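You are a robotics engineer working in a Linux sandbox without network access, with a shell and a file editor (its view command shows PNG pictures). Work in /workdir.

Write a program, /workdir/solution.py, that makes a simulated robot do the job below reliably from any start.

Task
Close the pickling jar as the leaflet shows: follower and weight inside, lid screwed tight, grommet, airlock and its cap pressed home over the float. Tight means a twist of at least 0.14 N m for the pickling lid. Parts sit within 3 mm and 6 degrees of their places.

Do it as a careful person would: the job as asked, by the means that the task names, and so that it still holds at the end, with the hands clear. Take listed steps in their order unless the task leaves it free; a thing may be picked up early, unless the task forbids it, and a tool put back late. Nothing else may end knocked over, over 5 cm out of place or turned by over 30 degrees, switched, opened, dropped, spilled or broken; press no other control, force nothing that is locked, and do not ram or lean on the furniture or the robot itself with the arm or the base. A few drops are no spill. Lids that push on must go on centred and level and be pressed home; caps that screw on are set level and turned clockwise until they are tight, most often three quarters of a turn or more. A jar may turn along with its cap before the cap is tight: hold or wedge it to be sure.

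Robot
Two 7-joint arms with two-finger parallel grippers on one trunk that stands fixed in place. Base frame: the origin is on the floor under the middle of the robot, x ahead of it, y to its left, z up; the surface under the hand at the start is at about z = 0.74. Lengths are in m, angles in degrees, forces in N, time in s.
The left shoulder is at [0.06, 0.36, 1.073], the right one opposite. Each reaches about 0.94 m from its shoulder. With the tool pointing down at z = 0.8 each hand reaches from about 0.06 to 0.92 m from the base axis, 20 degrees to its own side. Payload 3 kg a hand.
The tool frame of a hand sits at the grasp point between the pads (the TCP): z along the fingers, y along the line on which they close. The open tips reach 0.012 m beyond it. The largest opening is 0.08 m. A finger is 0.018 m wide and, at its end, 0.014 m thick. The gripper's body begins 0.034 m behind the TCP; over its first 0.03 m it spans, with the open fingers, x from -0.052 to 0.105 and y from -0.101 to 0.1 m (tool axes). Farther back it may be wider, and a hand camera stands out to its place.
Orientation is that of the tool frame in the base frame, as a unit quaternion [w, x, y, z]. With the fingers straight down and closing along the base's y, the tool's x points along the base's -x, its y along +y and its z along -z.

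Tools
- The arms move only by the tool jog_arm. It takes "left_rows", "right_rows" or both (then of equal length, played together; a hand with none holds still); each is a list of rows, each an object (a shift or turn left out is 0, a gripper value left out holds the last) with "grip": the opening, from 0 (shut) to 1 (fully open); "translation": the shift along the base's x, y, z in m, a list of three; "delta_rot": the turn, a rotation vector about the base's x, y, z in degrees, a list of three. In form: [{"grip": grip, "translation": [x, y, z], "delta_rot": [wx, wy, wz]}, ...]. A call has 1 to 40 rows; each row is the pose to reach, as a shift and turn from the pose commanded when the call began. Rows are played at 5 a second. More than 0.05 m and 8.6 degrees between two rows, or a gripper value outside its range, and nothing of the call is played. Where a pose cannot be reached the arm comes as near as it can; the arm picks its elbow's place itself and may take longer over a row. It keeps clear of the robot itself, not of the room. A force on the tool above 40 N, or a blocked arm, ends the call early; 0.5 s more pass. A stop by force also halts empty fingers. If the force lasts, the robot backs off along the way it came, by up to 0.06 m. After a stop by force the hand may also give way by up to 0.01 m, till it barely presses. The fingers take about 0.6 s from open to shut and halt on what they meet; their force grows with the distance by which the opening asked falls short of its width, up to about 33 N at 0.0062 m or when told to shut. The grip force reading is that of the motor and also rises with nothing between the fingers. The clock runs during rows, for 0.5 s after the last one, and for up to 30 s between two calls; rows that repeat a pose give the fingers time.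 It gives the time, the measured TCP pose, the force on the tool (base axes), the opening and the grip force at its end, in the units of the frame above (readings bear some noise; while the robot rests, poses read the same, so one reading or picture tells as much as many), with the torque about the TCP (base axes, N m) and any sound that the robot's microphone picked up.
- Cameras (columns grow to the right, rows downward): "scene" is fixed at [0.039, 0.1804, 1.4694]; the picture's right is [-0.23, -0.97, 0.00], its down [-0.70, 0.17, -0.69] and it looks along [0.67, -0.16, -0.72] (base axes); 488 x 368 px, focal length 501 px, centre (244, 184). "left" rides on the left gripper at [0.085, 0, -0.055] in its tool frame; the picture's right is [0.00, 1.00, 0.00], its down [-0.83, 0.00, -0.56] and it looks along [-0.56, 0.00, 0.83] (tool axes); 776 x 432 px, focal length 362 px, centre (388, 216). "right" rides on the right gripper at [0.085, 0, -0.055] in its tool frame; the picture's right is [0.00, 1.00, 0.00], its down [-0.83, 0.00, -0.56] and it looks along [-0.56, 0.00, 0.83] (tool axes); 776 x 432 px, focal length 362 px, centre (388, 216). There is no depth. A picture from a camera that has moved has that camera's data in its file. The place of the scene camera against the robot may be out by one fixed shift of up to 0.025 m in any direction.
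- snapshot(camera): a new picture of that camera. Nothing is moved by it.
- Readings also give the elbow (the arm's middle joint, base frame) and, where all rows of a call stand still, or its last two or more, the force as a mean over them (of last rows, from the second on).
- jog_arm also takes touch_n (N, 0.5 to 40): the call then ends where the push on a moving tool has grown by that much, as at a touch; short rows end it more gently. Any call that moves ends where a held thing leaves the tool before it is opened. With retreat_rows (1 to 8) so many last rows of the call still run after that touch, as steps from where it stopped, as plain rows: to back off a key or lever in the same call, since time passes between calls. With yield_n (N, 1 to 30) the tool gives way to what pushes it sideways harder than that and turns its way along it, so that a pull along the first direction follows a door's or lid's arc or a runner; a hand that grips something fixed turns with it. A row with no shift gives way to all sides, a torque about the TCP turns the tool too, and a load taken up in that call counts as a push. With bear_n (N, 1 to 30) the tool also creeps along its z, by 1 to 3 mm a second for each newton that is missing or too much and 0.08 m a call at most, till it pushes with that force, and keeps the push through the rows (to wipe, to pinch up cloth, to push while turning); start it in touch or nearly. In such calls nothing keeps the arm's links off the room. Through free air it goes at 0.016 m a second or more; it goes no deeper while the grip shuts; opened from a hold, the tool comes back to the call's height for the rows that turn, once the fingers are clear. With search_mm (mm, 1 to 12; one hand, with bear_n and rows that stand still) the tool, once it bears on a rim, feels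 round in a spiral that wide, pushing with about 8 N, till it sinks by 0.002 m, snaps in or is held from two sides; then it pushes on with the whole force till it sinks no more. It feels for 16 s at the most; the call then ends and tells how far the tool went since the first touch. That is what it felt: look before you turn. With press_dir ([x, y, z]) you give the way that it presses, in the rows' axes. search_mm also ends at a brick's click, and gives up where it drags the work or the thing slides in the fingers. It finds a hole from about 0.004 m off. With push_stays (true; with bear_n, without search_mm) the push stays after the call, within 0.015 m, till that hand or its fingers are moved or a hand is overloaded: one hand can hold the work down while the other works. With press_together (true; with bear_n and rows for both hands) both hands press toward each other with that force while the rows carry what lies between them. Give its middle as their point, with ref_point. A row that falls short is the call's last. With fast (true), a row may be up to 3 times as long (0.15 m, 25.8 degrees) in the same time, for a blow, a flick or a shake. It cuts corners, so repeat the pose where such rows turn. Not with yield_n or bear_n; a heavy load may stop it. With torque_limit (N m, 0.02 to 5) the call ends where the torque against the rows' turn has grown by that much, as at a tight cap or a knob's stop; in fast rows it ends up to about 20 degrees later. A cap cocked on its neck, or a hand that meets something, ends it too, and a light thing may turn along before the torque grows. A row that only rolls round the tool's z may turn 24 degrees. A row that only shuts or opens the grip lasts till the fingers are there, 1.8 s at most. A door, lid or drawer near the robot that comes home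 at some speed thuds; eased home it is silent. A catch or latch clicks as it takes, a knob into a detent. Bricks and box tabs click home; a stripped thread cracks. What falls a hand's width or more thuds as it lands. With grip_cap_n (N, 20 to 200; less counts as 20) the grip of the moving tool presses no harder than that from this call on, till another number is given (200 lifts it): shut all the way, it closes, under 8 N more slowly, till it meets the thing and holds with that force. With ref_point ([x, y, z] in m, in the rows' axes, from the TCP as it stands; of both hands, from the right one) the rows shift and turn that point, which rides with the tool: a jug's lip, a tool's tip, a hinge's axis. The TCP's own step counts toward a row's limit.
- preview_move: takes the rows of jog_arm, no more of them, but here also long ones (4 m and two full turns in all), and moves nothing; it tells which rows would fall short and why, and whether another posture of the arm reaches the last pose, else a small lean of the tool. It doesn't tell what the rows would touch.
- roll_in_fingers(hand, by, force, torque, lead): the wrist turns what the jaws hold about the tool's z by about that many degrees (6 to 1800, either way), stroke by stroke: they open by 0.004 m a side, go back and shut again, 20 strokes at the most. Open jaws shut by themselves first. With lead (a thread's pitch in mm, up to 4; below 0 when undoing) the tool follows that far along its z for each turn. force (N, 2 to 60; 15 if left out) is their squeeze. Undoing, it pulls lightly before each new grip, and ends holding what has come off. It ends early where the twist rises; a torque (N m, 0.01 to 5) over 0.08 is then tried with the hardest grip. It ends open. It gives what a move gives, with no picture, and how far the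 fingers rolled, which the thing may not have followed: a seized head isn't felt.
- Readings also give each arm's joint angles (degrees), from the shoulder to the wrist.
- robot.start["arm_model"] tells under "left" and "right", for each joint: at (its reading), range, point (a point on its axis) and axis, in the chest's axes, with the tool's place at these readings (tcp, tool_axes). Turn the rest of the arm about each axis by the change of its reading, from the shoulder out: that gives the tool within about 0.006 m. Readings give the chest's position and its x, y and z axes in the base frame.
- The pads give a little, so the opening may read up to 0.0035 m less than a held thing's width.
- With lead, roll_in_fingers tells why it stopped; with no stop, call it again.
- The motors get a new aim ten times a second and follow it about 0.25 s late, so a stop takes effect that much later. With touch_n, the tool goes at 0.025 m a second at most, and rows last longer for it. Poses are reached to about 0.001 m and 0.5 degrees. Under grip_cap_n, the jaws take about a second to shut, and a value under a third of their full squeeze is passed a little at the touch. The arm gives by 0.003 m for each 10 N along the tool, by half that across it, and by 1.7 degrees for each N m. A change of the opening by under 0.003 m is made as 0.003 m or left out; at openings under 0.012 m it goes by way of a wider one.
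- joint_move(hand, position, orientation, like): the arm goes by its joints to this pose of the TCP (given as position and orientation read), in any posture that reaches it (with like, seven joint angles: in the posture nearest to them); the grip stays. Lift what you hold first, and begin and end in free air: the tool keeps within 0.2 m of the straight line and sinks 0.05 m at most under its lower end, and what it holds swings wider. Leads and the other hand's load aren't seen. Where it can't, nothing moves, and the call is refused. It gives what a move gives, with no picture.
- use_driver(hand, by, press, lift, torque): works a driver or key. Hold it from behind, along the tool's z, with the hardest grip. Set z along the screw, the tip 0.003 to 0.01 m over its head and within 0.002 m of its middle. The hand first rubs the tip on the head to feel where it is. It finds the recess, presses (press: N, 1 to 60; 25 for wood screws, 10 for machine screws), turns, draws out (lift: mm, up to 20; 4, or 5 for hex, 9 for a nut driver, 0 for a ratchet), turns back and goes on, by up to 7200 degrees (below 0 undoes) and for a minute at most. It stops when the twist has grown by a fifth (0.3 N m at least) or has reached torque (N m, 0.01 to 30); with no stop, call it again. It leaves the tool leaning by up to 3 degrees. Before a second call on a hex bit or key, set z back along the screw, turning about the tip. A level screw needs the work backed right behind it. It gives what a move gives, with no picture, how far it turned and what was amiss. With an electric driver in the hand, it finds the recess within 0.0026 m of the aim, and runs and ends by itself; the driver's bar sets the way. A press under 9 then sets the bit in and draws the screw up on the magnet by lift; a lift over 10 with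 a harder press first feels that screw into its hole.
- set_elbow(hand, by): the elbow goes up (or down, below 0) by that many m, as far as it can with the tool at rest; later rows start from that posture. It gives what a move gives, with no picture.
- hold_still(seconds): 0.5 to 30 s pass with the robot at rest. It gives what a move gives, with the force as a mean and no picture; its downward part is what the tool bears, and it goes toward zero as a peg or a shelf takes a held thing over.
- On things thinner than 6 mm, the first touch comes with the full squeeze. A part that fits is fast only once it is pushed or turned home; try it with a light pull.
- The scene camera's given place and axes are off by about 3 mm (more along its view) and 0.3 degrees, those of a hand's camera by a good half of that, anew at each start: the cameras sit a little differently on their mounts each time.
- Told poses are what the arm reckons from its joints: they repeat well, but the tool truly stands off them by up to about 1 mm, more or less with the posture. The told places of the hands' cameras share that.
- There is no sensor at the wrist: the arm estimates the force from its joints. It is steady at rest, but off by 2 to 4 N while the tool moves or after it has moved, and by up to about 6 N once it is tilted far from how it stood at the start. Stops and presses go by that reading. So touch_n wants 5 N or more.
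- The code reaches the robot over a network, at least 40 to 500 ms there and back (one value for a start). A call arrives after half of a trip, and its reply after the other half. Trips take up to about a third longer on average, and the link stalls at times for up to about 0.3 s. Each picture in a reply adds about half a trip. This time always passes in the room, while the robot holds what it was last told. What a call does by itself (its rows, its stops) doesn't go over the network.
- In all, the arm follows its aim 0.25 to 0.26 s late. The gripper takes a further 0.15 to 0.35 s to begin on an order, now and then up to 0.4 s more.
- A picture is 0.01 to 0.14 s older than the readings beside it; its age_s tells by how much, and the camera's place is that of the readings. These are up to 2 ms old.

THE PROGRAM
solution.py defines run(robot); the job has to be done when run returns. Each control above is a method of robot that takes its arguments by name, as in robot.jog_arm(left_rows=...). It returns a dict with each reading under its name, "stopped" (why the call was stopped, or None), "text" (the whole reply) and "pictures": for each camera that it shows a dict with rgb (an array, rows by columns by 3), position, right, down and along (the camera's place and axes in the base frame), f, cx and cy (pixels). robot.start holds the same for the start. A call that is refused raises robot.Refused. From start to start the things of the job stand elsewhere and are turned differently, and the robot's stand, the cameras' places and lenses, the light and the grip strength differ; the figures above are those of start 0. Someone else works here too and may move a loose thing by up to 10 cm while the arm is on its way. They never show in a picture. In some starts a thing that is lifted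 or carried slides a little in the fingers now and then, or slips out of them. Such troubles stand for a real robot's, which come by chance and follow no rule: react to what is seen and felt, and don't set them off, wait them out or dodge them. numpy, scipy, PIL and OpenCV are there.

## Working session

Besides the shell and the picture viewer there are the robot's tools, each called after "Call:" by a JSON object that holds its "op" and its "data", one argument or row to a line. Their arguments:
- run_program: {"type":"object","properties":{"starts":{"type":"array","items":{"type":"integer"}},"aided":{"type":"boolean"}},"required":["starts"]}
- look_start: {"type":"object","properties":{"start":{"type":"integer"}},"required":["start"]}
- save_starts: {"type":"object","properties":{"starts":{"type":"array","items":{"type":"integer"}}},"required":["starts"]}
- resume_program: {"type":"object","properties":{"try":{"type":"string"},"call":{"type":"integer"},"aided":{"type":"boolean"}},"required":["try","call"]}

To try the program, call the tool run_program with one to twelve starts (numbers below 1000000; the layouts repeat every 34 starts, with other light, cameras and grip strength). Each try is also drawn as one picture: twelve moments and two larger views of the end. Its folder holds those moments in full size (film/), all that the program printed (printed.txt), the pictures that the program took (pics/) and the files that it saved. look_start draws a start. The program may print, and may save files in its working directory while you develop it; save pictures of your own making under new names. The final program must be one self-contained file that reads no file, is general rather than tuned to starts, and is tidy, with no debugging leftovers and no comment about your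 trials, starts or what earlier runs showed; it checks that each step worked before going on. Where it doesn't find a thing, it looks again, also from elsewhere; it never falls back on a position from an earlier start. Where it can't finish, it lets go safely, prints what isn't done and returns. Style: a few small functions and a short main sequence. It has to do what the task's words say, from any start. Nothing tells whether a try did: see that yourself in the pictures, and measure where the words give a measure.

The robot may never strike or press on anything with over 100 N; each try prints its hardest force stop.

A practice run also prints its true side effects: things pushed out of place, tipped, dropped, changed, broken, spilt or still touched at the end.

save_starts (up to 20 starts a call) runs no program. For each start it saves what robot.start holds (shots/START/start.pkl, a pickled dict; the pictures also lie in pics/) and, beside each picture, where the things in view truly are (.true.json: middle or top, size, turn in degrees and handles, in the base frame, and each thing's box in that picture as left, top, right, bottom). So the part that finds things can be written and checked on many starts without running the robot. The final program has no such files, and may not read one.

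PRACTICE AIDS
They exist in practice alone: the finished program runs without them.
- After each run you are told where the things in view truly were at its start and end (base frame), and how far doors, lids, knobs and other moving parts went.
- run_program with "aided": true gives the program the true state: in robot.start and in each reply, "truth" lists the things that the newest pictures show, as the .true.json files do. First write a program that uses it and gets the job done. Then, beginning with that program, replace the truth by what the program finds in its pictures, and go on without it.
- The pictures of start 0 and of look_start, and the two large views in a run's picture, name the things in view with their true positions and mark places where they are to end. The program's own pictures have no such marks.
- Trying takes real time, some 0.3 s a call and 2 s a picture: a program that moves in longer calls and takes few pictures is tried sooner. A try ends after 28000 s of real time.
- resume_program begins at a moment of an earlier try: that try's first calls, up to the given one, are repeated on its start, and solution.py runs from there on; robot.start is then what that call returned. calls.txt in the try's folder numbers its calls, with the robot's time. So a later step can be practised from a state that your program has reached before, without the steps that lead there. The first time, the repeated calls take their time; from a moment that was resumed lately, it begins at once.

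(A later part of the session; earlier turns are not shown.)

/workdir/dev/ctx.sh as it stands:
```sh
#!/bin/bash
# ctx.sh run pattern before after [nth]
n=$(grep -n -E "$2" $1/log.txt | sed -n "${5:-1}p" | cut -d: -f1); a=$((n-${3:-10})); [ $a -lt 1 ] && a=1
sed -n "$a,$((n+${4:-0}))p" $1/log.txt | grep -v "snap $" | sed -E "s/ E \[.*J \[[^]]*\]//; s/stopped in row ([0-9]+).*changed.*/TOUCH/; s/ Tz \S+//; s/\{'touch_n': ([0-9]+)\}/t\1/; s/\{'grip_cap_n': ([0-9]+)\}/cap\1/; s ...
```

```bash
cd /workdir && dev/ctx.sh runs/042_start29 "TROUBLE feel_in" 14 75 | grep -v "x4 s"
```

```text
>> line_up grommet
#296 680.5 r [0.7912, -0.1642, 1.0295] yaw 113.9 tilt -0.2,0.3 F [-0.6, -0.1, 1.4] w 0.0228 g 1.3 
#297 681.9 r [0.6978, -0.0888, 1.031] yaw 111.0 tilt 0.3,-0.0 F [-0.7, -0.9, 1.6] w 0.0228 g 1.4 
#298 686.2 r [0.6987, -0.0893, 0.9418] yaw 111.1 tilt 0.2,0.0 F [-2.3, 0.3, 2.8] w 0.0231 g 2.1 t15
 match jar+lid@127 x1 s12 [ 0.7073 -0.1124 0.74 ] d [ 0.2 -0.1 0. ] clar 0.89 col 0.06 | err [ 0.3 -0.4 0. ] tilt 0
 match jar+grommet@141 x1 s12 [ 0.7074 -0.1125 0.74 ] d [ 0.3 -0.2 0. ] clar 0.58 col 0.06 | err [ 0.4 -0.5 0. ] tilt 0
 match jar+grommet@144 x1 s12 [ 0.7074 -0.1125 0.74 ] d [ 0.2 -0.2 0. ] clar 0.63 col 0.06 | err [ 0.4 -0.5 0. ] tilt 0
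 match jar+grommet@147 x1 s12 [ 0.7074 -0.1125 0.74 ] d [ 0.2 -0.2 0. ] clar 0.60 col 0.06 | err [ 0.4 -0.5 0. ] tilt 0
 match grommet x1 s0 [ 0.6988 -0.0889 0.9148] d [-0.2 -0.1 -8. ] lean 0.5 clar 1.17 col 0.90 | err [-0.2 0.2 0.8] tilt 0
 match grommet x1 s6 [ 0.6989 -0.0892 0.915 ] d [-0.4 -0.1 -7.8] lean 0.6 clar 1.16 col 0.90 | err [-0.1 -0.1 1. ] tilt 0
 match lid x1 s4 [ 0.7073 -0.1124 0.867 ] d [-0. 0. 0.] clar 0.91 col 0.87 | err [ 0.3 -0.4 0. ] tilt 0
>> feel_in
#301 691.8 r [0.7075, -0.1127, 0.9306] yaw 111.0 tilt -0.8,-0.1 F [-1.9, 1.3, 2.4] w 0.0224 g 0.0 t7 heard: thud
!! TROUBLE feel_in the grommet slipped out of the fingers
PRINT Trouble with the grommet: the grommet slipped out of the fingers
>> recover
#302 693.1 r [0.7074, -0.1125, 0.9306] yaw 111.0 tilt -0.8,-0.1 F [-1.6, 0.8, 2.3] w 0.0366 g 0.0 cap200
#303 694.9 r [0.7074, -0.1122, 0.9659] yaw 111.0 tilt -0.8,-0.1 F [-3.2, -0.3, 0.8] w 0.0366 g 0.0 
#304 696.1 r [0.7072, -0.1124, 1.0305] yaw 111.1 tilt -0.8,-0.1 F [-1.7, -0.6, 2.2] w 0.0366 g 0.2 
#305 697.6 r [0.651, -0.134, 1.094] yaw 111.0 tilt -0.7,0.4 F [-2.0, 0.2, 1.4] w 0.0366 g 0.1 
#306 700.5 r [0.2498, -0.4201, 1.3025] yaw -0.3 tilt -0.0,-0.2 F [-0.4, -0.1, 1.8] w 0.0366 g 0.0 SWING
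#307 701.6 l [0.2499, 0.4202, 1.3031] yaw -0.1 tilt -0.2,0.1 F [-1.3, 1.8, 0.8] w 0.0782 g 0.1 cap200
#308 704.3 l [0.3996, 0.0193, 1.1996] yaw -14.9 tilt 10.0,0.3 F [-1.2, 1.1, 0.9] w 0.0782 g 0.0 SWING
#311 708.4 l [0.42, 0.0403, 1.1998] yaw -90.2 tilt 21.9,0.0 F [-1.7, 0.7, -0.3] w 0.0782 g 0.0 SWING
#314 712.2 l [0.6403, 0.0198, 1.1697] yaw -89.9 tilt 21.8,-0.3 F [-2.6, 0.6, -0.1] w 0.0782 g 0.0 SWING
#317 716.0 l [0.6202, 0.1503, 1.1699] yaw -140.0 tilt 15.1,0.1 F [-2.2, -0.1, 1.1] w 0.0782 g 0.1 SWING
 leaflet (array([ 0.642, -0.284]), array([-0.06975647, 0.99756405]))
>> take_if_fallen grommet
 seek grommet x4 [ 0.732 -0.065 0.75 ] truth {'name': 'rubber grommet', 'centre': [0.73, -0.064, 0.752], 'size': [0.026, 0.026, 0.018], 'yaw': -174.0, 'tilt': 90, 'foot_top_z': [0.735, 0.769]}
>> look_round grommet
#320 731.0 l [0.2503, 0.4195, 1.3028] yaw 0.1 tilt 0.1,0.1 F [-0.3, 2.4, 0.1] w 0.0782 g 0.0 SWING
#321 734.8 r [0.5637, -0.1383, 1.0929] yaw -75.0 tilt -0.1,0.2 F [-1.9, -2.0, 1.6] w 0.0366 g 0.1 SWING
#322 736.9 r [0.7314, -0.0658, 1.03] yaw -75.4 tilt 0.2,-0.5 F [-2.0, -0.4, 1.9] w 0.0416 g 0.0 
#323 741.2 r [0.7325, -0.0648, 0.9388] yaw -75.5 tilt -0.0,0.3 F [-2.2, -0.2, 3.6] w 0.0416 g 0.0 t15
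#326 744.2 r [0.7322, -0.0648, 1.03] yaw -75.5 tilt -0.3,-0.2 F [-1.4, -0.7, 1.0] w 0.0416 g 0.0 
#327 745.7 r [0.6774, -0.0888, 1.0942] yaw -75.4 tilt -0.0,0.3 F [-2.7, 0.5, 2.3] w 0.0416 g 0.1 
#328 748.9 r [0.5634, -0.1388, 1.0925] yaw 20.9 tilt -0.2,-0.0 F [-0.9, 1.0, 3.6] w 0.0416 g 0.1 SWING
#329 751.0 r [0.7325, -0.0653, 1.0304] yaw 20.7 tilt 0.2,0.0 F [-2.9, -0.9, 0.8] w 0.0416 g 0.0 
#330 755.4 r [0.7319, -0.0645, 0.9397] yaw 20.7 tilt 0.1,0.0 F [-2.4, -0.5, 3.2] w 0.0416 g 0.1 t15
#333 758.4 r [0.7316, -0.0646, 1.0297] yaw 20.7 tilt 0.1,0.0 F [-1.9, 0.5, 0.5] w 0.0416 g 0.0 
#334 759.8 r [0.6762, -0.089, 1.0934] yaw 20.7 tilt -0.0,0.0 F [-2.6, 0.9, 2.3] w 0.0416 g 0.0 
#335 763.0 r [0.5636, -0.1395, 1.093] yaw 116.8 tilt 0.1,0.2 F [-0.9, 1.5, 1.7] w 0.0416 g 0.0 SWING
#336 765.0 r [0.7321, -0.0639, 1.0298] yaw 116.7 tilt -0.0,-0.3 F [-1.4, 0.2, 1.7] w 0.0416 g 0.0 
#337 769.3 r [0.7319, -0.0651, 0.9393] yaw 116.8 tilt 0.1,0.2 F [-2.5, 0.4, 4.7] w 0.0416 g 0.1 t15
#340 772.5 r [0.7317, -0.0653, 1.0296] yaw 116.8 tilt 0.0,-0.2 F [-1.6, 0.0, 2.4] w 0.0416 g 0.0 
#341 774.0 r [0.6764, -0.0897, 1.093] yaw 116.8 tilt 0.0,-0.2 F [-1.5, -0.4, 1.4] w 0.0416 g 0.0 
#342 777.1 r [0.5641, -0.1391, 1.0923] yaw -147.3 tilt -0.0,0.1 F [-0.5, 0.3, 1.5] w 0.0416 g 0.1 SWING
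#343 779.2 r [0.7315, -0.0644, 1.0307] yaw -147.4 tilt 0.0,-0.1 F [-2.7, -0.5, 1.5] w 0.0416 g 0.0 
#344 783.5 r [0.732, -0.065, 0.9391] yaw -147.4 tilt 0.1,0.0 F [-1.4, -1.2, 4.4] w 0.0416 g 0.1 t15
 seek grommet x4 [ 0.732 -0.062 0.755] truth {'name': 'rubber grommet', 'centre': [0.73, -0.064, 0.752], 'size': [0.026, 0.026, 0.018], 'yaw': -174.0, 'tilt': 90, 'foot_top_z': [0.735, 0.769]}
 fallen [0. 1. 0.]
>> take_fallen grommet
!! TROUBLE take_fallen no hand can get at the grommet
PRINT Trouble with the grommet: no hand can get at the grommet
>> recover
#347 800.9 r [0.732, -0.0649, 0.9394] yaw -147.4 tilt 0.1,0.0 F [-1.3, -1.1, 4.3] w 0.0554 g 0.1 cap200
#348 802.5 r [0.732, -0.0656, 0.974] yaw -147.4 tilt 0.1,0.0 F [-1.3, 0.0, 0.1] w 0.0554 g 0.1 
#349 803.6 r [0.7318, -0.0655, 1.03] yaw -147.4 tilt 0.1,0.0 F [-1.2, 1.1, 1.4] w 0.0554 g 0.0 
#350 805.1 r [0.6768, -0.0895, 1.094] yaw -147.4 tilt 0.1,0.0 F [-1.6, -0.2, 1.3] w 0.0554 g 0.0 
#351 810.0 r [0.2493, -0.4198, 1.3024] yaw -0.1 tilt 0.2,-0.0 F [-0.5, 0.5, 1.2] w 0.0554 g 0.0 SWING
#352 811.1 l [0.25, 0.42, 1.3029] yaw -0.1 tilt 0.1,0.1 F [-1.4, 1.5, 0.9] w 0.0782 g 0.1 cap200
#353 813.9 l [0.3998, 0.0192, 1.1998] yaw -15.2 tilt 10.3,-0.1 F [0.2, 2.0, 0.9] w 0.0782 g 0.0 SWING
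#356 818.0 l [0.42, 0.0404, 1.2005] yaw -90.3 tilt 22.0,0.1 F [-3.4, 0.2, -1.3] w 0.0782 g 0.1 SWING
#359 821.8 l [0.6403, 0.02, 1.1699] yaw -90.0 tilt 21.9,0.0 F [-2.4, 0.6, -0.3] w 0.0782 g 0.1 SWING
#362 825.6 l [0.6199, 0.1502, 1.1699] yaw -140.0 tilt 15.0,-0.0 F [-1.1, 2.3, 1.2] w 0.0782 g 0.0 SWING
 leaflet (array([ 0.642, -0.284]), array([-0.06975647, 0.99756405]))
```

```bash
cd /workdir && dev/ctx.sh runs/042_start33 "TROUBLE set_down" 14 3; for s in 12 25 29 31; do echo == $s; grep -A1 -E "  fallen|seek" runs/042_start$s/log.txt | grep -E "seek|fallen|match" | cut -c1-200 | head -8; done
```

```text
#18 58.6 l [0.25, 0.4197, 1.3031] yaw 0.1 tilt 0.1,0.0 F [0.4, -0.9, -1.0] w 0.08 g 0.1 SWING
#19 61.5 r [0.6038, -0.1235, 1.0977] yaw 23.4 tilt -12.0,-0.3 F [-0.3, 2.2, -0.7] w 0.08 g 0.0 SWING
#20 64.6 r [0.8071, -0.0368, 1.0306] yaw 23.4 tilt -11.9,0.4 F [-1.4, 1.2, -2.3] w 0.058 g 0.2 
#21 75.0 r [0.8082, -0.0356, 0.81] yaw 23.4 tilt -12.0,-0.3 F [-2.6, 1.4, 0.1] w 0.058 g 0.0 t15
 match weight x1 s12 [ 0.8086 -0.0352 0.74 ] d [0.6 0.4 0. ] clar 1.29 col 0.64 | err [-0.4 0.8 0. ] tilt 0
#24 79.4 r [0.8074, -0.0352, 0.773] yaw 23.4 tilt -11.9,0.4 F [-0.9, 0.0, 1.5] w 0.058 g 0.1 t7
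#25 80.7 r [0.8077, -0.0357, 0.7667] yaw 23.3 tilt -12.0,-0.3 F [-0.6, 1.6, -0.3] w 0.058 g 0.0 t7
#26 81.7 r [0.8078, -0.0358, 0.7634] yaw 23.9 tilt -12.0,-0.2 F [-1.0, -0.5, -0.7] w 0.058 g 0.0 t7
#27 82.7 r [0.809, -0.0353, 0.7621] yaw 23.4 tilt -11.9,0.4 F [1.5, -0.3, -2.2] w 0.058 g 0.1 t7
#28 84.8 r [0.8083, -0.0355, 0.762] yaw 23.3 tilt -11.9,0.2 F [0.7, -0.7, -1.9] w 0.0412 g 19.0 cap20
#29 86.0 r [0.8084, -0.0357, 0.7772] yaw 23.4 tilt -11.9,0.4 F [-0.3, 0.8, -1.9] w 0.0418 g 0.1 
>> set_down
#30 86.8 r [0.8081, -0.0349, 0.785] yaw 23.4 tilt -12.2,-0.2 F [-0.5, 0.7, -0.6] w 0.0248 g 0.1 stopped in row 1 (right hand): the held thing left the tool; the commanded pose is now the measured one
!! TROUBLE set_down the weight slipped out of the fingers
PRINT Trouble with the follower: the weight slipped out of the fingers
>> recover
#31 88.4 r [0.8081, -0.035, 0.7851] yaw 23.4 tilt -12.1,-0.0 F [-0.5, -1.3, -1.5] w 0.0384 g 0.1 cap200
== 12
     seek lid x7 [0.576 0.064 0.88 ] truth {'name': 'pickling lid', 'centre': [0.577, 0.063, 0.878], 'size': [0.062, 0.062, 0.022], 'yaw': -161.0, 'tilt': 0, 'foot_top_z': [0.867, 0.889]}
     seek lid x4 [0.576 0.064 0.88 ] truth {'name': 'pickling lid', 'centre': [0.577, 0.063, 0.878], 'size': [0.062, 0.062, 0.022], 'yaw': -161.0, 'tilt': 0, 'foot_top_z': [0.867, 0.889]}
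     fallen [0. 0. 1.]
     match lid x4 s0 [0.5769 0.0627 0.867 ] d [  0.9  -1.3 -13. ] lean 0.0 clar 1.02 col 0.91 | truth err [-0.1 -0.3  0.1] tilt 0
     seek float x4 [0.471 0.073 0.76 ] truth {'name': 'airlock float', 'centre': [0.47, 0.072, 0.755], 'size': [0.02, 0.02, 0.03], 'yaw': -43.0, 'tilt': 0, 'foot_top_z': [0.74, 0.77]}
     seek float x4 [0.471 0.073 0.765] truth {'name': 'airlock float', 'centre': [0.47, 0.072, 0.755], 'size': [0.02, 0.02, 0.03], 'yaw': -43.0, 'tilt': 0, 'foot_top_z': [0.74, 0.77]}
     fallen [0. 0. 1.]
     match float x4 s0 [0.4698 0.0726 0.7386] d [ -1.2  -0.4 -26.4] lean 0.0 clar 1.58 col 0.85 | truth err [-0.2  0.6 -1.4] tilt 0
== 25
     seek cap x4 [ 0.573 -0.002  0.755] truth {'name': 'airlock cap', 'centre': [0.574, -0.002, 0.746], 'size': [0.041, 0.041, 0.012], 'yaw': -138.0, 'tilt': 0, 'foot_top_z': [0.74, 0.752]}
     seek cap x4 [ 0.573 -0.002  0.75 ] truth {'name': 'airlock cap', 'centre': [0.574, -0.002, 0.746], 'size': [0.041, 0.041, 0.012], 'yaw': -138.0, 'tilt': 0, 'foot_top_z': [0.74, 0.752]}
     fallen [0. 0. 1.]
     match cap x4 s0 [ 0.5735 -0.0018  0.7395] d [  0.5   0.2 -10.5] lean 0.0 clar 1.45 col 0.90 | truth err [-0.5  0.2 -0.3] tilt 0
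     seek cap x4 [0.477 0.028 0.75 ] truth {'name': 'airlock cap', 'centre': [0.479, 0.029, 0.746], 'size': [0.041, 0.041, 0.012], 'yaw': -130.0, 'tilt': 0, 'foot_top_z': [0.74, 0.752]}
     seek cap x4 [0.477 0.028 0.75 ] truth {'name': 'airlock cap', 'centre': [0.479, 0.029, 0.746], 'size': [0.041, 0.041, 0.012], 'yaw': -130.0, 'tilt': 0, 'foot_top_z': [0.74, 0.752]}
     fallen [0. 0. 1.]
     match cap x4 s0 [0.4787 0.0281 0.7391] d [  1.7   0.1 -10.9] lean 0.0 clar 1.38 col 0.91 | truth err [-0.3 -0.9 -0.6] tilt 0
== 29
     seek lid x4 [ 0.705 -0.011  0.75 ] truth {'name': 'pickling lid', 'centre': [0.703, -0.009, 0.751], 'size': [0.062, 0.062, 0.022], 'yaw': 35.0, 'tilt': 0, 'foot_top_z': [0.74, 0.762]}
     seek lid x4 [ 0.705 -0.008  0.755] truth {'name': 'pickling lid', 'centre': [0.703, -0.009, 0.751], 'size': [0.062, 0.062, 0.022], 'yaw': 35.0, 'tilt': 0, 'foot_top_z': [0.74, 0.762]}
     fallen [0. 0. 1.]
     match lid x4 s0 [ 0.7036 -0.0094  0.7403] d [ -1.4  -1.4 -14.7] lean 0.0 clar 0.93 col 0.88 | truth err [ 0.6 -0.4  0.3] tilt 0
     seek grommet x4 [ 0.732 -0.065  0.75 ] truth {'name': 'rubber grommet', 'centre': [0.73, -0.064, 0.752], 'size': [0.026, 0.026, 0.018], 'yaw': -174.0, 'tilt': 90, 'foot_top_z': [0.735, 0.769]}
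     seek grommet x4 [ 0.732 -0.062  0.755] truth {'name': 'rubber grommet', 'centre': [0.73, -0.064, 0.752], 'size': [0.026, 0.026, 0.018], 'yaw': -174.0, 'tilt': 90, 'foot_top_z': [0.735, 0.769]}
     fallen [0. 1. 0.]
     match grommet x4 s0 [ 0.7307 -0.0728  0.7528] d [  2.2   1.3 -10.8] lean 0.0 clar 0.63 col 0.60 | truth err [0.7 0.2 0.8] tilt 90
== 31
     seek weight x4 [ 0.6   -0.206  0.755] truth {'name': 'pickling weight', 'centre': [0.599, -0.206, 0.749], 'size': [0.042, 0.04, 0.018], 'yaw': 43.0, 'tilt': 0, 'foot_top_z': [0.74, 0.758]}
     seek weight x4 [ 0.6   -0.206  0.75 ] truth {'name': 'pickling weight', 'centre': [0.599, -0.206, 0.749], 'size': [0.042, 0.04, 0.018], 'yaw': 43.0, 'tilt': 0, 'foot_top_z': [0.74, 0.758]}
     fallen [0. 0. 1.]
     match weight x4 s0 [ 0.5992 -0.2059  0.7404] d [-0.8  0.1 -9.6] lean 0.0 clar 1.30 col 0.61 | truth err [0.2 0.1 0.4] tilt 0
```

```bash
cd /workdir && dev/ctx.sh runs/042_start25 "TROUBLE put_on" 62 3 | cut -c1-200
```

```text
 match cap x1 s12 [ 0.5684 -0.007 0.74 ] d [1.4 0.8 0. ] clar 1.27 col 0.87 | err [-1.6 -1. 0.2] tilt 0
#415 941.5 r [0.5687, -0.0068, 0.7665] yaw 34.6 tilt -0.0,0.0 F [-0.3, -1.1, 0.1] w 0.0565 g 0.0 t7
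#416 942.9 r [0.5681, -0.0074, 0.7605] yaw 34.6 tilt -0.0,0.0 F [0.5, -1.6, 0.5] w 0.0565 g 0.0 t7
#417 944.0 r [0.5686, -0.0068, 0.757] yaw 35.2 tilt -0.0,0.0 F [1.8, 0.3, 0.2] w 0.0565 g 0.0 t7
#418 945.1 r [0.5686, -0.007, 0.7545] yaw 34.6 tilt -0.0,0.0 F [1.9, 0.0, -0.5] w 0.0565 g 0.0 t7
#419 947.2 r [0.5685, -0.0071, 0.7542] yaw 34.6 tilt -0.0,0.0 F [2.0, 0.0, -0.4] w 0.04 g 19.7 cap20
#420 948.5 r [0.5686, -0.0071, 0.769] yaw 34.6 tilt -0.0,0.0 F [0.9, -1.5, -2.2] w 0.04 g 18.8 
>> line_up cap
#421 951.2 r [0.5683, -0.0074, 1.0299] yaw 34.6 tilt 0.1,0.0 F [0.0, 0.1, -1.3] w 0.04 g 19.2 
#422 955.2 r [0.4822, 0.1779, 1.0298] yaw 139.6 tilt -0.4,0.0 F [1.1, -1.6, -1.4] w 0.04 g 18.8 
#423 957.5 r [0.4825, 0.1771, 0.9969] yaw 140.2 tilt 0.2,0.2 F [0.7, -0.7, 0.2] w 0.04 g 19.5 t15
 match jar+float@174 x1 s12 [0.5017 0.1612 0.74 ] d [ 0.2 -0.2 0. ] clar 0.92 col 0.09 | err [ 0.7 -0.8 0. ] tilt 0
 match jar+cap@200 x1 s12 [0.5017 0.1613 0.74 ] d [ 0.2 -0. 0. ] clar 0.66 col 0.08 | err [ 0.7 -0.7 0. ] tilt 0
 match jar+cap@203 x1 s12 [0.5016 0.1613 0.74 ] d [ 0.1 -0. 0. ] clar 0.66 col 0.07 | err [ 0.6 -0.7 0. ] tilt 0
 match jar+cap@206 x1 s12 [0.5016 0.1613 0.74 ] d [ 0.2 -0.1 0. ] clar 0.69 col 0.07 | err [ 0.6 -0.7 0. ] tilt 0
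 match cap x1 s6 [0.4794 0.1794 0.9809] d [ 4. -0. -2.1] lean -2.2 clar 1.27 col 0.97 | err [-1.4 1.3 -1.9] tilt 0
 match airlock x1 s4 [0.5017 0.1611 0.883 ] d [-0. -0.1 0. ] clar 0.86 col 0.65 | err [ 0.7 -0.9 0. ] tilt 0
>> feel_in
#426 962.9 r [0.5044, 0.1594, 0.98] yaw 140.2 tilt 2.1,-0.0 F [-0.8, -0.3, 0.9] w 0.04 g 19.1 t7
#427 964.2 r [0.5045, 0.1594, 0.9752] yaw 140.2 tilt 2.1,-0.0 F [0.1, -1.2, 1.5] w 0.04 g 19.2 t7
#428 965.3 r [0.5045, 0.1584, 0.9708] yaw 140.2 tilt 2.1,-0.0 F [0.6, 0.0, -0.1] w 0.04 g 19.2 t7
#429 966.4 r [0.5038, 0.1591, 0.9687] yaw 139.6 tilt 2.6,0.1 F [0.3, -0.9, -0.2] w 0.04 g 19.2 t7
#430 968.4 r [0.504, 0.1593, 0.9634] yaw 140.0 tilt 2.1,-0.5 F [0.6, 0.9, 2.0] w 0.04 g 19.4 t6 TOUCH
#431 985.9 r [0.5026, 0.1601, 0.9632] yaw 138.5 tilt 2.1,-0.4 F [2.6, -4.3, 9.0] w 0.04 g 19.1 {'bear_n': 8, 'search_mm': 3, 'press_dir': [np.float64(-0.0), np.float64(-0.0), np.float64(-1.0)]} the ri
#432 987.6 r [0.5006, 0.1611, 0.9881] yaw 139.4 tilt 2.0,0.1 F [0.2, -0.2, -3.0] w 0.04 g 18.8 
>> line_up cap
#433 988.8 r [0.5007, 0.161, 0.9963] yaw 139.4 tilt 2.0,0.1 F [0.2, -1.0, -1.3] w 0.04 g 18.8 
#434 990.0 r [0.4828, 0.1773, 0.9965] yaw 139.8 tilt 0.4,-0.3 F [0.4, -1.0, -0.6] w 0.04 g 19.0 
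 match jar+float@174 x1 s12 [0.5013 0.1609 0.74 ] d [-0.4 -0.2 0. ] clar 0.94 col 0.09 | err [ 0.3 -1.1 0. ] tilt 0
 match jar+cap@200 x1 s12 [0.5012 0.161 0.74 ] d [-0.5 -0.1 0. ] clar 0.67 col 0.08 | err [ 0.2 -1. 0. ] tilt 0
 match jar+cap@203 x1 s12 [0.501 0.161 0.74 ] d [-0.7 -0.2 0. ] clar 0.67 col 0.07 | err [ 0. -1. 0.] tilt 0
 match jar+cap@206 x1 s12 [0.5012 0.161 0.74 ] d [-0.4 -0.2 0. ] clar 0.70 col 0.07 | err [ 0.2 -1. 0. ] tilt 0
 match cap x1 s6 [0.4797 0.1796 0.9807] d [0.1 0.2 0.4] lean -2.9 clar 1.27 col 0.97 | err [-1. 0.2 -2. ] tilt 3
 match airlock x1 s4 [0.5013 0.1609 0.883 ] d [ 0. -0.1 0. ] clar 0.85 col 0.66 | err [ 0.3 -1.1 0. ] tilt 0
>> feel_in
#437 995.5 r [0.5033, 0.1595, 0.9808] yaw 139.8 tilt 4.8,0.2 F [0.1, 0.6, -0.2] w 0.04 g 19.2 t7
#438 996.8 r [0.5035, 0.1594, 0.974] yaw 139.8 tilt 4.8,0.2 F [-0.7, -0.3, 0.1] w 0.04 g 18.9 t7
#439 997.8 r [0.5036, 0.1596, 0.9708] yaw 139.8 tilt 5.0,-0.3 F [0.9, -1.2, -0.5] w 0.04 g 19.1 t7
#440 999.0 r [0.5037, 0.16, 0.9678] yaw 139.8 tilt 5.0,-0.3 F [0.4, -0.9, -0.5] w 0.04 g 19.7 t7
#441 1001.0 r [0.5039, 0.16, 0.9635] yaw 139.8 tilt 5.4,0.4 F [-0.5, -1.3, 0.7] w 0.04 g 18.7 t6 TOUCH
#442 1018.5 r [0.5042, 0.158, 0.9629] yaw 138.8 tilt 5.1,0.3 F [2.9, 0.8, 8.1] w 0.04 g 19.3 {'bear_n': 8, 'search_mm': 3, 'press_dir': [np.float64(-0.0), np.float64(-0.0), np.float64(-1.0)]} the righ
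#443 1020.2 r [0.503, 0.1564, 0.9878] yaw 137.9 tilt 5.0,0.2 F [0.3, -0.3, -2.5] w 0.04 g 19.5 
>> line_up cap
#444 1021.4 r [0.503, 0.1563, 0.9968] yaw 137.9 tilt 5.2,-0.3 F [0.4, -0.8, -3.4] w 0.04 g 19.1 
#445 1022.5 r [0.4824, 0.1772, 0.996] yaw 139.8 tilt -0.0,0.3 F [0.0, 0.6, -0.6] w 0.04 g 19.3 
 match jar+float@174 x1 s12 [0.5011 0.1607 0.74 ] d [-0.2 -0.2 0. ] clar 0.87 col 0.09 | err [ 0.1 -0.3 0. ] tilt 0
 match jar+cap@200 x1 s12 [0.5012 0.1609 0.74 ] d [-0.1 -0.1 0. ] clar 0.59 col 0.08 | err [ 0.2 -0.1 0. ] tilt 0
 match jar+cap@203 x1 s12 [0.5011 0.1609 0.74 ] d [-0.1 -0.1 0. ] clar 0.59 col 0.07 | err [ 0.1 -0.1 0. ] tilt 0
 match jar+cap@206 x1 s12 [0.5012 0.1608 0.74 ] d [-0.1 -0.1 0. ] clar 0.62 col 0.07 | err [ 0.2 -0.2 0. ] tilt 0
 match cap x1 s6 [0.4792 0.18 0.9808] d [ 0.5 -0.3 0.4] lean -4.3 clar 1.31 col 0.96 | err [-1.1 0.3 -2. ] tilt 7
 match airlock x1 s4 [0.5011 0.1607 0.883 ] d [-0. -0. 0.] clar 0.83 col 0.65 | err [ 0.1 -0.3 0. ] tilt 0
>> feel_in
#448 1028.0 r [0.5017, 0.1598, 0.9805] yaw 139.6 tilt 9.2,0.2 F [-1.2, -0.6, 0.3] w 0.04 g 19.2 t7
#449 1029.3 r [0.5036, 0.1595, 0.9736] yaw 139.6 tilt 9.2,0.2 F [0.6, -1.0, 0.6] w 0.04 g 19.4 t7
#450 1030.5 r [0.5018, 0.1598, 0.9703] yaw 140.2 tilt 9.4,-0.3 F [0.9, -1.3, -0.2] w 0.04 g 19.0 t7
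#451 1031.6 r [0.5034, 0.1596, 0.9684] yaw 139.7 tilt 9.2,0.1 F [-0.8, -0.1, -0.3] w 0.04 g 19.0 t7
#452 1033.7 r [0.5029, 0.1594, 0.9632] yaw 139.7 tilt 9.2,0.2 F [1.1, -0.3, -0.7] w 0.04 g 19.1 t6 TOUCH
#453 1051.2 r [0.5027, 0.1574, 0.9628] yaw 138.8 tilt 9.1,-0.1 F [2.9, 0.2, 5.4] w 0.04 g 18.5 {'bear_n': 8, 'search_mm': 3, 'press_dir': [np.float64(-0.0), np.float64(-0.0), np.float64(-1.0)]} the ri
#454 1053.0 r [0.502, 0.1558, 0.9886] yaw 139.2 tilt 9.5,0.4 F [0.6, -0.6, -2.6] w 0.04 g 18.9 
!! TROUBLE put_on the cap does not go in
PRINT Trouble with the cap: the cap does not go in
>> recover
#455 1054.3 r [0.5018, 0.156, 1.0298] yaw 139.4 tilt 9.8,-0.1 F [1.8, -0.3, -3.2] w 0.0396 g 18.4 
```

```bash
cd /workdir && cat dev/mstat.py; python3 dev/mstat.py runs/040_*; echo; python3 dev/mstat.py runs/042_*; diff src_040/1_facts.py src/1_facts.py
```

```text
"""Match statistics by context, up to a run's first lid trouble."""
import sys, re, glob, numpy as np, collections
nums=lambda s: np.array(re.findall(r'-?\d+\.?\d*(?:e[-+]?\d+)?',s),float)
D=collections.defaultdict(list)
for r in sys.argv[1:]:
    ctx=''; spot=None
    for l in open(r+'/log.txt'):
        if l.startswith('>>'): ctx=' '.join(l.split()[1:3]) if l.split()[1] in('line_up','find_on_jar') else l.split()[1]
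        if 'is not to be seen' in l and '037' in r: break
        m=re.match(r'\s+match (\w+) x(\d) s(\d+) \[(.*?)\] d \[(.*?)\] lean (\S+) clar (\S+) col (\S+) \| truth err \[(.*?)\] tilt (\d+)',l)
        if m:
            e=nums(m[9]); D[(ctx,m[1],'s'+m[3])].append((*e,float(m[7]),float(m[8]),np.hypot(*nums(m[5])[:2])))
for k in sorted(D):
    a=np.array(D[k]); ok=np.hypot(a[:,0],a[:,1])<8; b=a[ok]
    if len(b): print(f"{' '.join(k):34s} n {len(b):3d}/{len(a):3d} xy rms {np.sqrt((b[:,:2]**2).sum(1).mean()):.1f} max {np.hypot(b[:,0],b[:,1]).max():.1f} z {b[:,2].min():.1f}..{b[:,2].max():.1f} clar {b[:,3].min():.2f}..{np.median(b[:,3]):.2f} col {b[:,4].min():.2f} dmax {b[:,5].max():.0f}")
calibrate jar s12                  n  76/ 76 xy rms 2.0 max 4.2 z 0.0..0.0 clar 0.38..0.69 col 0.47 dmax 6
calibrate jar s4                   n  76/ 76 xy rms 2.2 max 4.2 z -5.1..3.3 clar 0.60..0.83 col 0.48 dmax 1
find_on_jar airlock airlock s7     n  20/ 20 xy rms 0.8 max 1.7 z -0.3..0.8 clar 1.11..1.18 col 0.58 dmax 1
find_on_jar cap cap s7             n  21/ 21 xy rms 0.7 max 1.4 z -0.3..1.7 clar 0.93..1.54 col 0.92 dmax 1
find_on_jar float float s7         n  10/ 10 xy rms 0.7 max 0.9 z 0.1..0.7 clar 1.21..1.27 col 0.62 dmax 1
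find_on_jar follower follower s7   n  11/ 11 xy rms 0.6 max 1.1 z -0.1..1.2 clar 1.00..1.14 col 0.72 dmax 2
find_on_jar follower jar s12       n  22/ 22 xy rms 0.6 max 0.9 z 0.0..0.0 clar 0.79..0.88 col 0.21 dmax 1
find_on_jar grommet grommet s7     n  48/ 48 xy rms 0.6 max 1.4 z -7.0..0.9 clar 0.89..0.95 col 0.89 dmax 2
find_on_jar lid lid s7             n  36/ 36 xy rms 0.6 max 1.4 z -0.3..0.6 clar 0.60..0.79 col 0.88 dmax 0
find_on_jar weight weight s7       n  11/ 11 xy rms 0.9 max 1.7 z -0.2..0.6 clar 0.83..0.92 col 0.65 dmax 2
line_up airlock airlock s6         n  10/ 10 xy rms 0.8 max 1.2 z -0.5..0.9 clar 0.70..0.74 col 0.93 dmax 1
line_up airlock grommet s4         n  10/ 10 xy rms 0.8 max 1.6 z 0.0..0.0 clar 1.48..1.56 col 0.89 dmax 0
line_up cap airlock s4             n  11/ 11 xy rms 0.7 max 1.5 z 0.0..0.0 clar 0.89..0.95 col 0.48 dmax 0
line_up cap cap s6                 n  11/ 11 xy rms 0.8 max 1.1 z -1.1..0.7 clar 1.13..1.32 col 0.81 dmax 2
line_up float airlock s4           n  10/ 10 xy rms 0.7 max 1.5 z 0.0..0.0 clar 1.14..1.19 col 0.54 dmax 0
line_up float float s6             n  10/ 10 xy rms 0.7 max 1.2 z -0.4..0.6 clar 1.12..1.30 col 0.64 dmax 2
line_up follower follower s6       n  11/ 11 xy rms 1.1 max 1.9 z 0.1..1.7 clar 0.75..0.78 col 0.28 dmax 2
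line_up follower jar s12           n  11/ 11 xy rms 0.7 max 1.1 z 0.0..0.0 clar 0.70..0.80 col 0.50 dmax 1
line_up follower jar s4            n  11/ 11 xy rms 0.7 max 1.1 z 0.0..0.0 clar 0.71..0.80 col 0.50 dmax 0
line_up grommet grommet s0         n  11/ 11 xy rms 1.6 max 4.7 z -0.7..0.9 clar 0.58..1.01 col 0.84 dmax 1
line_up grommet grommet s6         n  11/ 11 xy rms 2.4 max 2.9 z -2.1..-0.4 clar 0.61..1.08 col 0.86 dmax 4
line_up grommet lid s4             n  11/ 11 xy rms 0.7 max 1.4 z 0.0..0.0 clar 0.69..0.78 col 0.86 dmax 0
line_up lid jar s4                 n  11/ 11 xy rms 0.6 max 0.9 z 0.0..0.0 clar 0.57..0.73 col 0.16 dmax 2
line_up lid lid s6                 n  11/ 11 xy rms 1.1 max 1.8 z 0.0..1.4 clar 0.65..0.79 col 0.61 dmax 2
line_up weight follower s4         n  11/ 11 xy rms 0.7 max 1.4 z 0.0..0.0 clar 1.06..1.11 col 0.71 dmax 2
line_up weight weight s6           n  11/ 11 xy rms 0.8 max 1.6 z -0.4..1.4 clar 1.02..1.13 col 0.19 dmax 1
recover airlock s12                n  35/ 35 xy rms 1.5 max 3.1 z 0.0..0.0 clar 0.74..0.92 col 0.54 dmax 4
recover cap s12                    n  35/ 35 xy rms 1.6 max 3.2 z 0.2..0.2 clar 1.21..1.52 col 0.63 dmax 2
recover float s12                  n  35/ 35 xy rms 2.0 max 4.4 z 0.0..0.0 clar 0.77..1.23 col 0.37 dmax 3
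recover follower s12               n  13/ 13 xy rms 2.3 max 4.1 z 0.0..0.0 clar 0.59..1.06 col 0.41 dmax 2
recover grommet s12                n  27/ 35 xy rms 2.1 max 4.1 z 0.0..0.0 clar 0.57..0.99 col 0.26 dmax 3
recover jar s35                    n  23/ 23 xy rms 3.3 max 5.5 z 0.0..0.0 clar 0.31..0.43 col 0.46 dmax 10
recover lid s12                    n  26/ 26 xy rms 2.0 max 4.8 z 0.0..0.0 clar 0.69..0.85 col 0.69 dmax 5
recover weight s12                 n  26/ 26 xy rms 1.7 max 3.9 z 0.0..0.0 clar 1.01..1.19 col 0.61 dmax 2
set_down float s6                  n   3/  3 xy rms 2.5 max 3.7 z -3.4..0.5 clar 1.02..1.11 col 0.76 dmax 2
set_down follower s6               n   3/  3 xy rms 2.3 max 3.1 z 0.6..4.2 clar 0.75..0.79 col 0.55 dmax 2
set_down grommet s0                n   2/  3 xy rms 1.3 max 1.6 z -3.4..1.1 clar 0.76..0.90 col 0.90 dmax 3
set_down grommet s6                n   2/  3 xy rms 1.1 max 1.3 z -4.7..2.9 clar 0.78..0.93 col 0.91 dmax 3
set_down lid s6                    n   3/  3 xy rms 1.5 max 1.7 z -3.7..2.4 clar 0.90..1.09 col 0.81 dmax 4
set_down weight s6                 n   6/  6 xy rms 1.4 max 2.2 z -2.8..3.1 clar 0.77..1.03 col 0.24 dmax 3
take airlock s12                   n  10/ 10 xy rms 0.7 max 1.0 z 0.0..0.0 clar 1.22..1.29 col 0.83 dmax 3
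take cap s12                       n  11/ 11 xy rms 0.5 max 1.0 z 0.2..1.7 clar 1.10..1.48 col 0.84 dmax 3
take float s12                     n  13/ 13 xy rms 1.3 max 3.3 z 0.0..0.0 clar 1.37..1.49 col 0.69 dmax 5
take follower s12                  n  14/ 15 xy rms 1.2 max 3.3 z 0.0..0.0 clar 1.11..1.34 col 0.75 dmax 5
take grommet s12                   n  14/ 15 xy rms 1.6 max 4.1 z 0.0..0.0 clar 0.86..1.50 col 0.73 dmax 5
take jar s12                       n   4/  4 xy rms 1.2 max 1.5 z 0.0..0.0 clar 0.45..0.62 col 0.53 dmax 2
take lid s12                       n  14/ 14 xy rms 1.7 max 4.3 z 0.0..0.0 clar 0.62..0.93 col 0.79 dmax 5
take weight s12                    n  19/ 20 xy rms 1.1 max 2.2 z 0.0..0.0 clar 1.01..1.24 col 0.48 dmax 4

calibrate jar s12                  n  72/ 72 xy rms 1.9 max 4.0 z 0.0..0.0 clar 0.46..0.73 col 0.50 dmax 5
calibrate jar s4                   n  72/ 72 xy rms 2.0 max 4.2 z -3.4..2.1 clar 0.63..0.85 col 0.51 dmax 1
feel_in cap s12                    n   1/  1 xy rms 1.8 max 1.8 z 0.2..0.2 clar 1.61..1.61 col 0.88 dmax 1
find_on_jar airlock airlock s7     n  18/ 18 xy rms 0.7 max 1.4 z -0.2..0.7 clar 1.13..1.20 col 0.56 dmax 1
find_on_jar cap cap s7             n  18/ 18 xy rms 0.6 max 1.4 z -1.9..0.7 clar 1.41..1.56 col 0.93 dmax 1
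find_on_jar float float s7         n   9/  9 xy rms 0.6 max 0.9 z -0.5..0.4 clar 1.09..1.20 col 0.55 dmax 3
find_on_jar follower follower s7   n  10/ 10 xy rms 0.7 max 1.2 z -0.1..0.5 clar 1.04..1.12 col 0.63 dmax 2
find_on_jar follower jar s12       n  20/ 20 xy rms 0.9 max 1.4 z 0.0..0.0 clar 0.77..1.04 col 0.23 dmax 1
find_on_jar grommet grommet s7     n  18/ 18 xy rms 0.7 max 1.3 z -0.0..1.0 clar 1.42..1.48 col 0.90 dmax 1
find_on_jar lid lid s7             n  32/ 32 xy rms 0.5 max 1.3 z -0.5..0.6 clar 0.73..0.89 col 0.88 dmax 0
find_on_jar weight weight s7       n  10/ 10 xy rms 0.6 max 0.8 z -0.4..0.6 clar 0.86..0.92 col 0.62 dmax 2
line_up airlock airlock s6         n   9/  9 xy rms 0.8 max 1.7 z -0.2..1.2 clar 0.62..0.87 col 0.94 dmax 2
line_up airlock grommet s4         n   9/  9 xy rms 0.7 max 1.7 z 0.0..0.0 clar 1.46..1.55 col 0.90 dmax 0
line_up cap airlock s4             n  14/ 14 xy rms 0.8 max 1.8 z 0.0..0.0 clar 0.83..0.91 col 0.47 dmax 0
line_up cap cap s6                 n  14/ 14 xy rms 1.7 max 3.0 z -2.0..-0.4 clar 1.20..1.28 col 0.85 dmax 4
line_up float airlock s4           n   9/  9 xy rms 0.9 max 2.0 z 0.0..0.0 clar 1.12..1.22 col 0.47 dmax 0
line_up float float s6             n   9/  9 xy rms 1.9 max 3.1 z -1.6..0.4 clar 1.13..1.32 col 0.64 dmax 2
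line_up follower follower s6       n  11/ 11 xy rms 1.4 max 2.5 z -1.0..1.8 clar 0.65..0.76 col 0.33 dmax 4
line_up follower jar s12           n  11/ 11 xy rms 0.9 max 1.6 z 0.0..0.0 clar 0.69..0.93 col 0.49 dmax 1
line_up follower jar s4            n  11/ 11 xy rms 0.9 max 1.6 z 0.0..0.0 clar 0.69..0.93 col 0.49 dmax 0
line_up grommet grommet s0         n  10/ 10 xy rms 1.0 max 1.8 z -0.2..0.8 clar 0.95..1.04 col 0.89 dmax 1
line_up grommet grommet s6         n  10/ 10 xy rms 2.1 max 3.2 z -1.7..1.0 clar 1.01..1.08 col 0.90 dmax 2
line_up grommet lid s4             n  10/ 10 xy rms 0.7 max 1.6 z 0.0..0.0 clar 0.74..0.86 col 0.87 dmax 0
line_up lid jar s4                 n  10/ 10 xy rms 0.8 max 1.3 z 0.0..0.0 clar 0.66..0.99 col 0.18 dmax 1
line_up lid lid s6                 n  10/ 10 xy rms 1.0 max 1.6 z 0.3..1.1 clar 0.78..0.98 col 0.59 dmax 1
line_up weight follower s4         n  10/ 10 xy rms 0.6 max 1.1 z 0.0..0.0 clar 0.93..1.14 col 0.71 dmax 2
line_up weight weight s6           n  10/ 10 xy rms 0.5 max 1.0 z -0.5..1.1 clar 1.09..1.17 col 0.28 dmax 2
look_round cap s0                  n   2/  2 xy rms 0.8 max 0.9 z -0.6..-0.3 clar 1.38..1.42 col 0.90 dmax 2
look_round float s0                n   1/  1 xy rms 0.6 max 0.6 z -1.4..-1.4 clar 1.58..1.58 col 0.85 dmax 1
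look_round grommet s0              n   5/  5 xy rms 0.6 max 0.7 z 0.0..1.4 clar 0.63..0.67 col 0.59 dmax 3
look_round lid s0                  n   2/  2 xy rms 0.6 max 0.7 z 0.1..0.3 clar 0.93..0.98 col 0.88 dmax 2
look_round weight s0               n   1/  1 xy rms 0.2 max 0.2 z 0.4..0.4 clar 1.30..1.30 col 0.61 dmax 1
recover airlock s12                n  31/ 31 xy rms 1.9 max 3.9 z 0.0..0.0 clar 0.77..0.89 col 0.58 dmax 4
recover cap s12                    n  33/ 33 xy rms 2.1 max 3.8 z 0.2..0.2 clar 1.26..1.53 col 0.77 dmax 2
recover float s12                  n  32/ 32 xy rms 2.1 max 3.5 z 0.0..0.0 clar 0.71..1.16 col 0.34 dmax 3
recover follower s12               n  23/ 23 xy rms 2.0 max 4.0 z 0.0..0.0 clar 0.72..1.02 col 0.51 dmax 3
recover grommet s12                n  31/ 31 xy rms 2.3 max 4.2 z -3.0..0.0 clar 0.61..1.14 col 0.36 dmax 3
recover jar s35                    n  23/ 23 xy rms 1.9 max 4.1 z 0.0..0.0 clar 0.43..0.48 col 0.56 dmax 10
recover lid s12                    n  24/ 26 xy rms 2.2 max 4.0 z 0.0..0.0 clar 0.87..0.94 col 0.83 dmax 5
recover weight s12                 n  24/ 24 xy rms 2.0 max 4.9 z 0.0..0.0 clar 0.87..1.14 col 0.54 dmax 3
set_down cap s6                    n   3/  3 xy rms 2.3 max 3.3 z -2.3..-1.6 clar 1.18..1.25 col 0.86 dmax 3
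set_down float s6                  n   4/  5 xy rms 4.1 max 7.7 z -0.6..8.5 clar 0.61..1.32 col 0.70 dmax 11
set_down follower s6               n   5/  5 xy rms 3.0 max 4.9 z -0.7..4.4 clar 0.71..0.88 col 0.47 dmax 3
set_down grommet s0                n   2/  2 xy rms 1.3 max 1.8 z -0.9..0.2 clar 0.97..1.01 col 0.90 dmax 1
set_down grommet s6                n   2/  2 xy rms 1.0 max 1.1 z -1.3..0.4 clar 0.98..1.02 col 0.91 dmax 1
set_down lid s6                    n   1/  1 xy rms 4.0 max 4.0 z -0.8..-0.8 clar 1.41..1.41 col 0.41 dmax 3
take airlock s12                   n   9/  9 xy rms 0.7 max 1.0 z 0.0..0.0 clar 1.18..1.26 col 0.82 dmax 4
take cap s12                       n  13/ 13 xy rms 1.3 max 2.5 z 0.2..0.2 clar 1.18..1.34 col 0.82 dmax 3
take float s12                     n  14/ 15 xy rms 1.4 max 3.8 z 0.0..0.0 clar 1.32..1.52 col 0.73 dmax 11
take follower s12                  n  15/ 15 xy rms 1.4 max 3.7 z 0.0..0.0 clar 1.15..1.32 col 0.68 dmax 6
take grommet s12                   n  12/ 12 xy rms 0.9 max 1.7 z 0.0..0.0 clar 1.32..1.48 col 0.86 dmax 4
take jar s12                       n   1/  1 xy rms 1.6 max 1.6 z 0.0..0.0 clar 0.74..0.74 col 0.41 dmax 1
take lid s12                       n  11/ 13 xy rms 1.4 max 4.0 z 0.0..0.0 clar 0.84..1.02 col 0.75 dmax 5
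take weight s12                    n  11/ 12 xy rms 0.8 max 1.6 z 0.0..0.0 clar 1.19..1.33 col 0.28 dmax 4
29c29
<     lid=Part([(8, 0), (30.7, 0), (30, 16.3), (12.2, 16.3), (12, 22.1), (8.7, 22.1), (8, 14)],
---
>     lid=Part([(27.5, 0), (30.7, 0), (30, 16.3), (12.2, 16.3), (12, 22.1), (8.7, 22.1), (8, 13), (27.5, 13)],
36c36
<     float=Part([(0, 0), (10.08, 0), (10.08, 29), (9, 30), (0, 30)],
---
>     float=Part([(7.8, 0), (10.08, 0), (9.9, 29.7), (0, 30), (0, 28), (7.8, 28)],
38c38
<     cap=Part([(0, 0), (20.5, 0), (20.5, 11.5), (19.5, 12.5), (0, 12.5)],
---
>     cap=Part([(17.8, 0), (20.5, 0), (20.3, 12.2), (0, 12.5), (0, 9), (17.8, 9)],
40a41,43
> # The angles from upright at which a fallen part comes to rest.
> LEANS = dict(follower=[123], weight=[90], lid=[90, 180], grommet=[54, 90, 180], airlock=[90], float=[90, 180],
>              cap=[90, 180])
62a66,70
> def underside(name, lean):
>     """How far a part reaches below its foot when it leans by this angle."""
>     return np.max(np.array(PARTS[name].profile) @ [abs(np.sin(np.radians(lean))), -np.cos(np.radians(lean))]) / 1000
> 
> 
70a79,83
> 
> 
> def level(height):
>     """The search grid as points at this height."""
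>     return np.dstack([GRID, np.full(GRID.shape[:2], height)])
```

```bash
cd /workdir && ls dev; cat dev/fall.py; cat dev/t_fall.py; ls runs/042_start25 | head; ls runs/042_start25/pics | head -5; diff src_040/2_seeing.py src/2_seeing.py
```

```text
__pycache__
ba.py
ba2.py
base.py
brief.sh
close.py
col.py
crop.py
ctx.sh
d1.py
d2.py
dbg.py
draw.py
dz.py
e1.py
e2.py
e3.py
e4.py
ed.py
fall.py
hand.py
ik.py
lib.py
m1.py
m2.py
m3.py
mkx.sh
mlib.py
mont.py
motion.py
mstat.py
oval.py
p20.py
plan.py
reach.py
rz.py
sheet.py
sol.py
stat.py
study.py
sum.sh
sv.py
t_base.py
t_fall.py
t_jar.py
t_leaf.py
t_spot.py
t_stack.py
t_stack2.py
t_table.py
t_wb.py
tab.py
truth.py
vision.py
x1.py
x2.py
x20.py
x21.py
x30.py
xs.sh
zoom.py
from crop import *
def cases(run):
    """(name, survey pictures, close pictures) for each look_round."""
    ps=parse('/workdir/runs/'+run); out=[]; i=0
    while i<len(ps):
        if ps[i]['ctx'].startswith('look_round'):
            j=i
            while j<len(ps) and ps[j]['ctx']==ps[i]['ctx'] and ps[j]['pos'][2]<1.11 and j<i+4: j+=1
            if j==i: i+=1; continue
            k=i
            while ps[k-1]['pos'][2]>1.11 and k>i-7: k-=1
            out.append((ps[i]['ctx'].split()[1],ps[k:i],ps[i:j])); i=j
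        else: i+=1
    return out
if __name__=='__main__':
    rows=[]
    for run in sys.argv[1:]:
        for name,sv,cl in cases(run):
            print(run,name,len(sv),len(cl),cl[0]['f'][-14:],np.round([p['pos'][2] for p in cl],3))
            c=np.r_[cl[0]['pos'][:2],0.755]
            ims=[crop(p,c,90,1) for p in cl]; ims+= [ims[0]*0]*(4-len(ims)); rows.append(np.hstack(ims))
    if len(rows)%2: rows.append(rows[0]*0)
    cv2.imwrite('/workdir/v/a.png',np.vstack([np.hstack(rows[i:i+2]) for i in range(0,len(rows),2)]))
from fall import *
import lib
def bench_for(run,sv):
    b=Bench(Fake(0)); views=[view_of(p) for p in sv]; b.inland=find_table(views); b.leaflet=find_leaflet(views); return b,views
_m=lib.match; fits=[]
def m2(*a,**k):
    r=_m(*a,**k); fits.append(r); return r
lib.match=m2
for run in sys.argv[1:]:
    run,*only=run.split(':')
    for i,(name,sv,cl) in enumerate(cases(run)):
        if only and str(i) not in only: continue
        b,views=bench_for(run,sv); a=b.seek(name,views); views=[view_of(p) for p in cl]; c=b.seek(name,views)
        t=time.time(); fits.clear(); r=match_fallen(name,views,c); ch=0.45*clearest(fits).clarity
        print(run,i,name,'far',np.round(a,3),'near',np.round(c,3),'%.0f s'%(time.time()-t))
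        seen=[]
        for f in sorted(fits,key=lambda f:-(f.clarity-ch)*f.extent):
            ax=f.turn.apply(UP)
            if len(seen)<2 and all(ax@s<0.7 for s in seen):
                seen.append(ax); print('     lean %.0f head %.0f clar %.2f col %.2f ev %.0f z %.0f'%(np.degrees(np.arccos(ax[2])),np.degrees(np.arctan2(ax[1],ax[0])),f.clarity,f.colour,(f.clarity-ch)*f.extent,1000*(f.foot[2]-TABLE)),flush=True)
calls.txt
film
film.png
log.txt
pics
printed.txt
solution.py
000_left.json
000_left.png
000_right.json
000_right.png
000_scene.json
45c45
<         return sample(image, self.project(np.dstack([GRID, np.full(GRID.shape[:2], height)])))
---
>         return sample(image, self.project(level(height)))
77,80c77,79
< def spot(name, views, allowed):
<     """Where on the table the colour of a part fills a disc of its size best."""
<     radius, height = size(name)
<     colour = share(views, PARTS[name].colour, TABLE + height * dict(follower=0.1, jar=0.5).get(name, 0.75))
---
> def spot(name, views, height, allowed):
>     """Where at this height the colour of a part fills a disc of its size best, and how well."""
>     radius, colour = size(name)[0], share(views, PARTS[name].colour, height)
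82c81
<     return peak(cv2.GaussianBlur(score, (0, 0), 1) * allowed)[0]
---
>     return peak(cv2.GaussianBlur(score, (0, 0), 1) * allowed)
120c119,120
<             if r > 0 and abs(np.angle(complex(r1 - r, z1 - z) / complex(r - r0, z - z0), deg=True)) > 40:
---
>             edge_on = abs(eye[2] - z) < 0.25 * np.hypot(*eye[:2]) and r < 0.95 * corners[:, 0].max()
>             if r > 0 and not edge_on and abs(np.angle(complex(r1 - r, z1 - z) / complex(r - r0, z - z0))) > 0.7:
136c136
< Match = namedtuple('Match', 'foot turn clarity colour')
---
> Match = namedtuple('Match', 'foot turn clarity colour extent')
169c169
<     return Match(feet[0], turns[0], -fine.fun, colour)
---
>     return Match(feet[0], turns[0], -fine.fun, colour, sum(len(points) for points, _ in shapes))
175a176,188
> 
> 
> def match_fallen(name, views, middle):
>     """Of all ways in which a part can stand or lie round this point, the one that explains the most edges."""
>     radii, heights = np.transpose(PARTS[name].profile)
>     heart, fits = UP * np.average(heights, weights=radii) / 1000, []
>     for lean in [0, *LEANS[name]]:
>         for heading in range(0, 360 if lean % 180 else 1, 15):
>             turn = Rot.from_euler('yz', [lean, heading], degrees=True)
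>             spread = (7, 5, 7, 0) if lean % 180 else (5, 5, heights.max() / 2 + 3, 0)
>             fits.append(match(name, views, middle - turn.apply(heart), spread, turn))
>     chance = 0.45 * clearest(fits).clarity
>     return max(fits, key=lambda fit: (fit.clarity - chance) * fit.extent)
```

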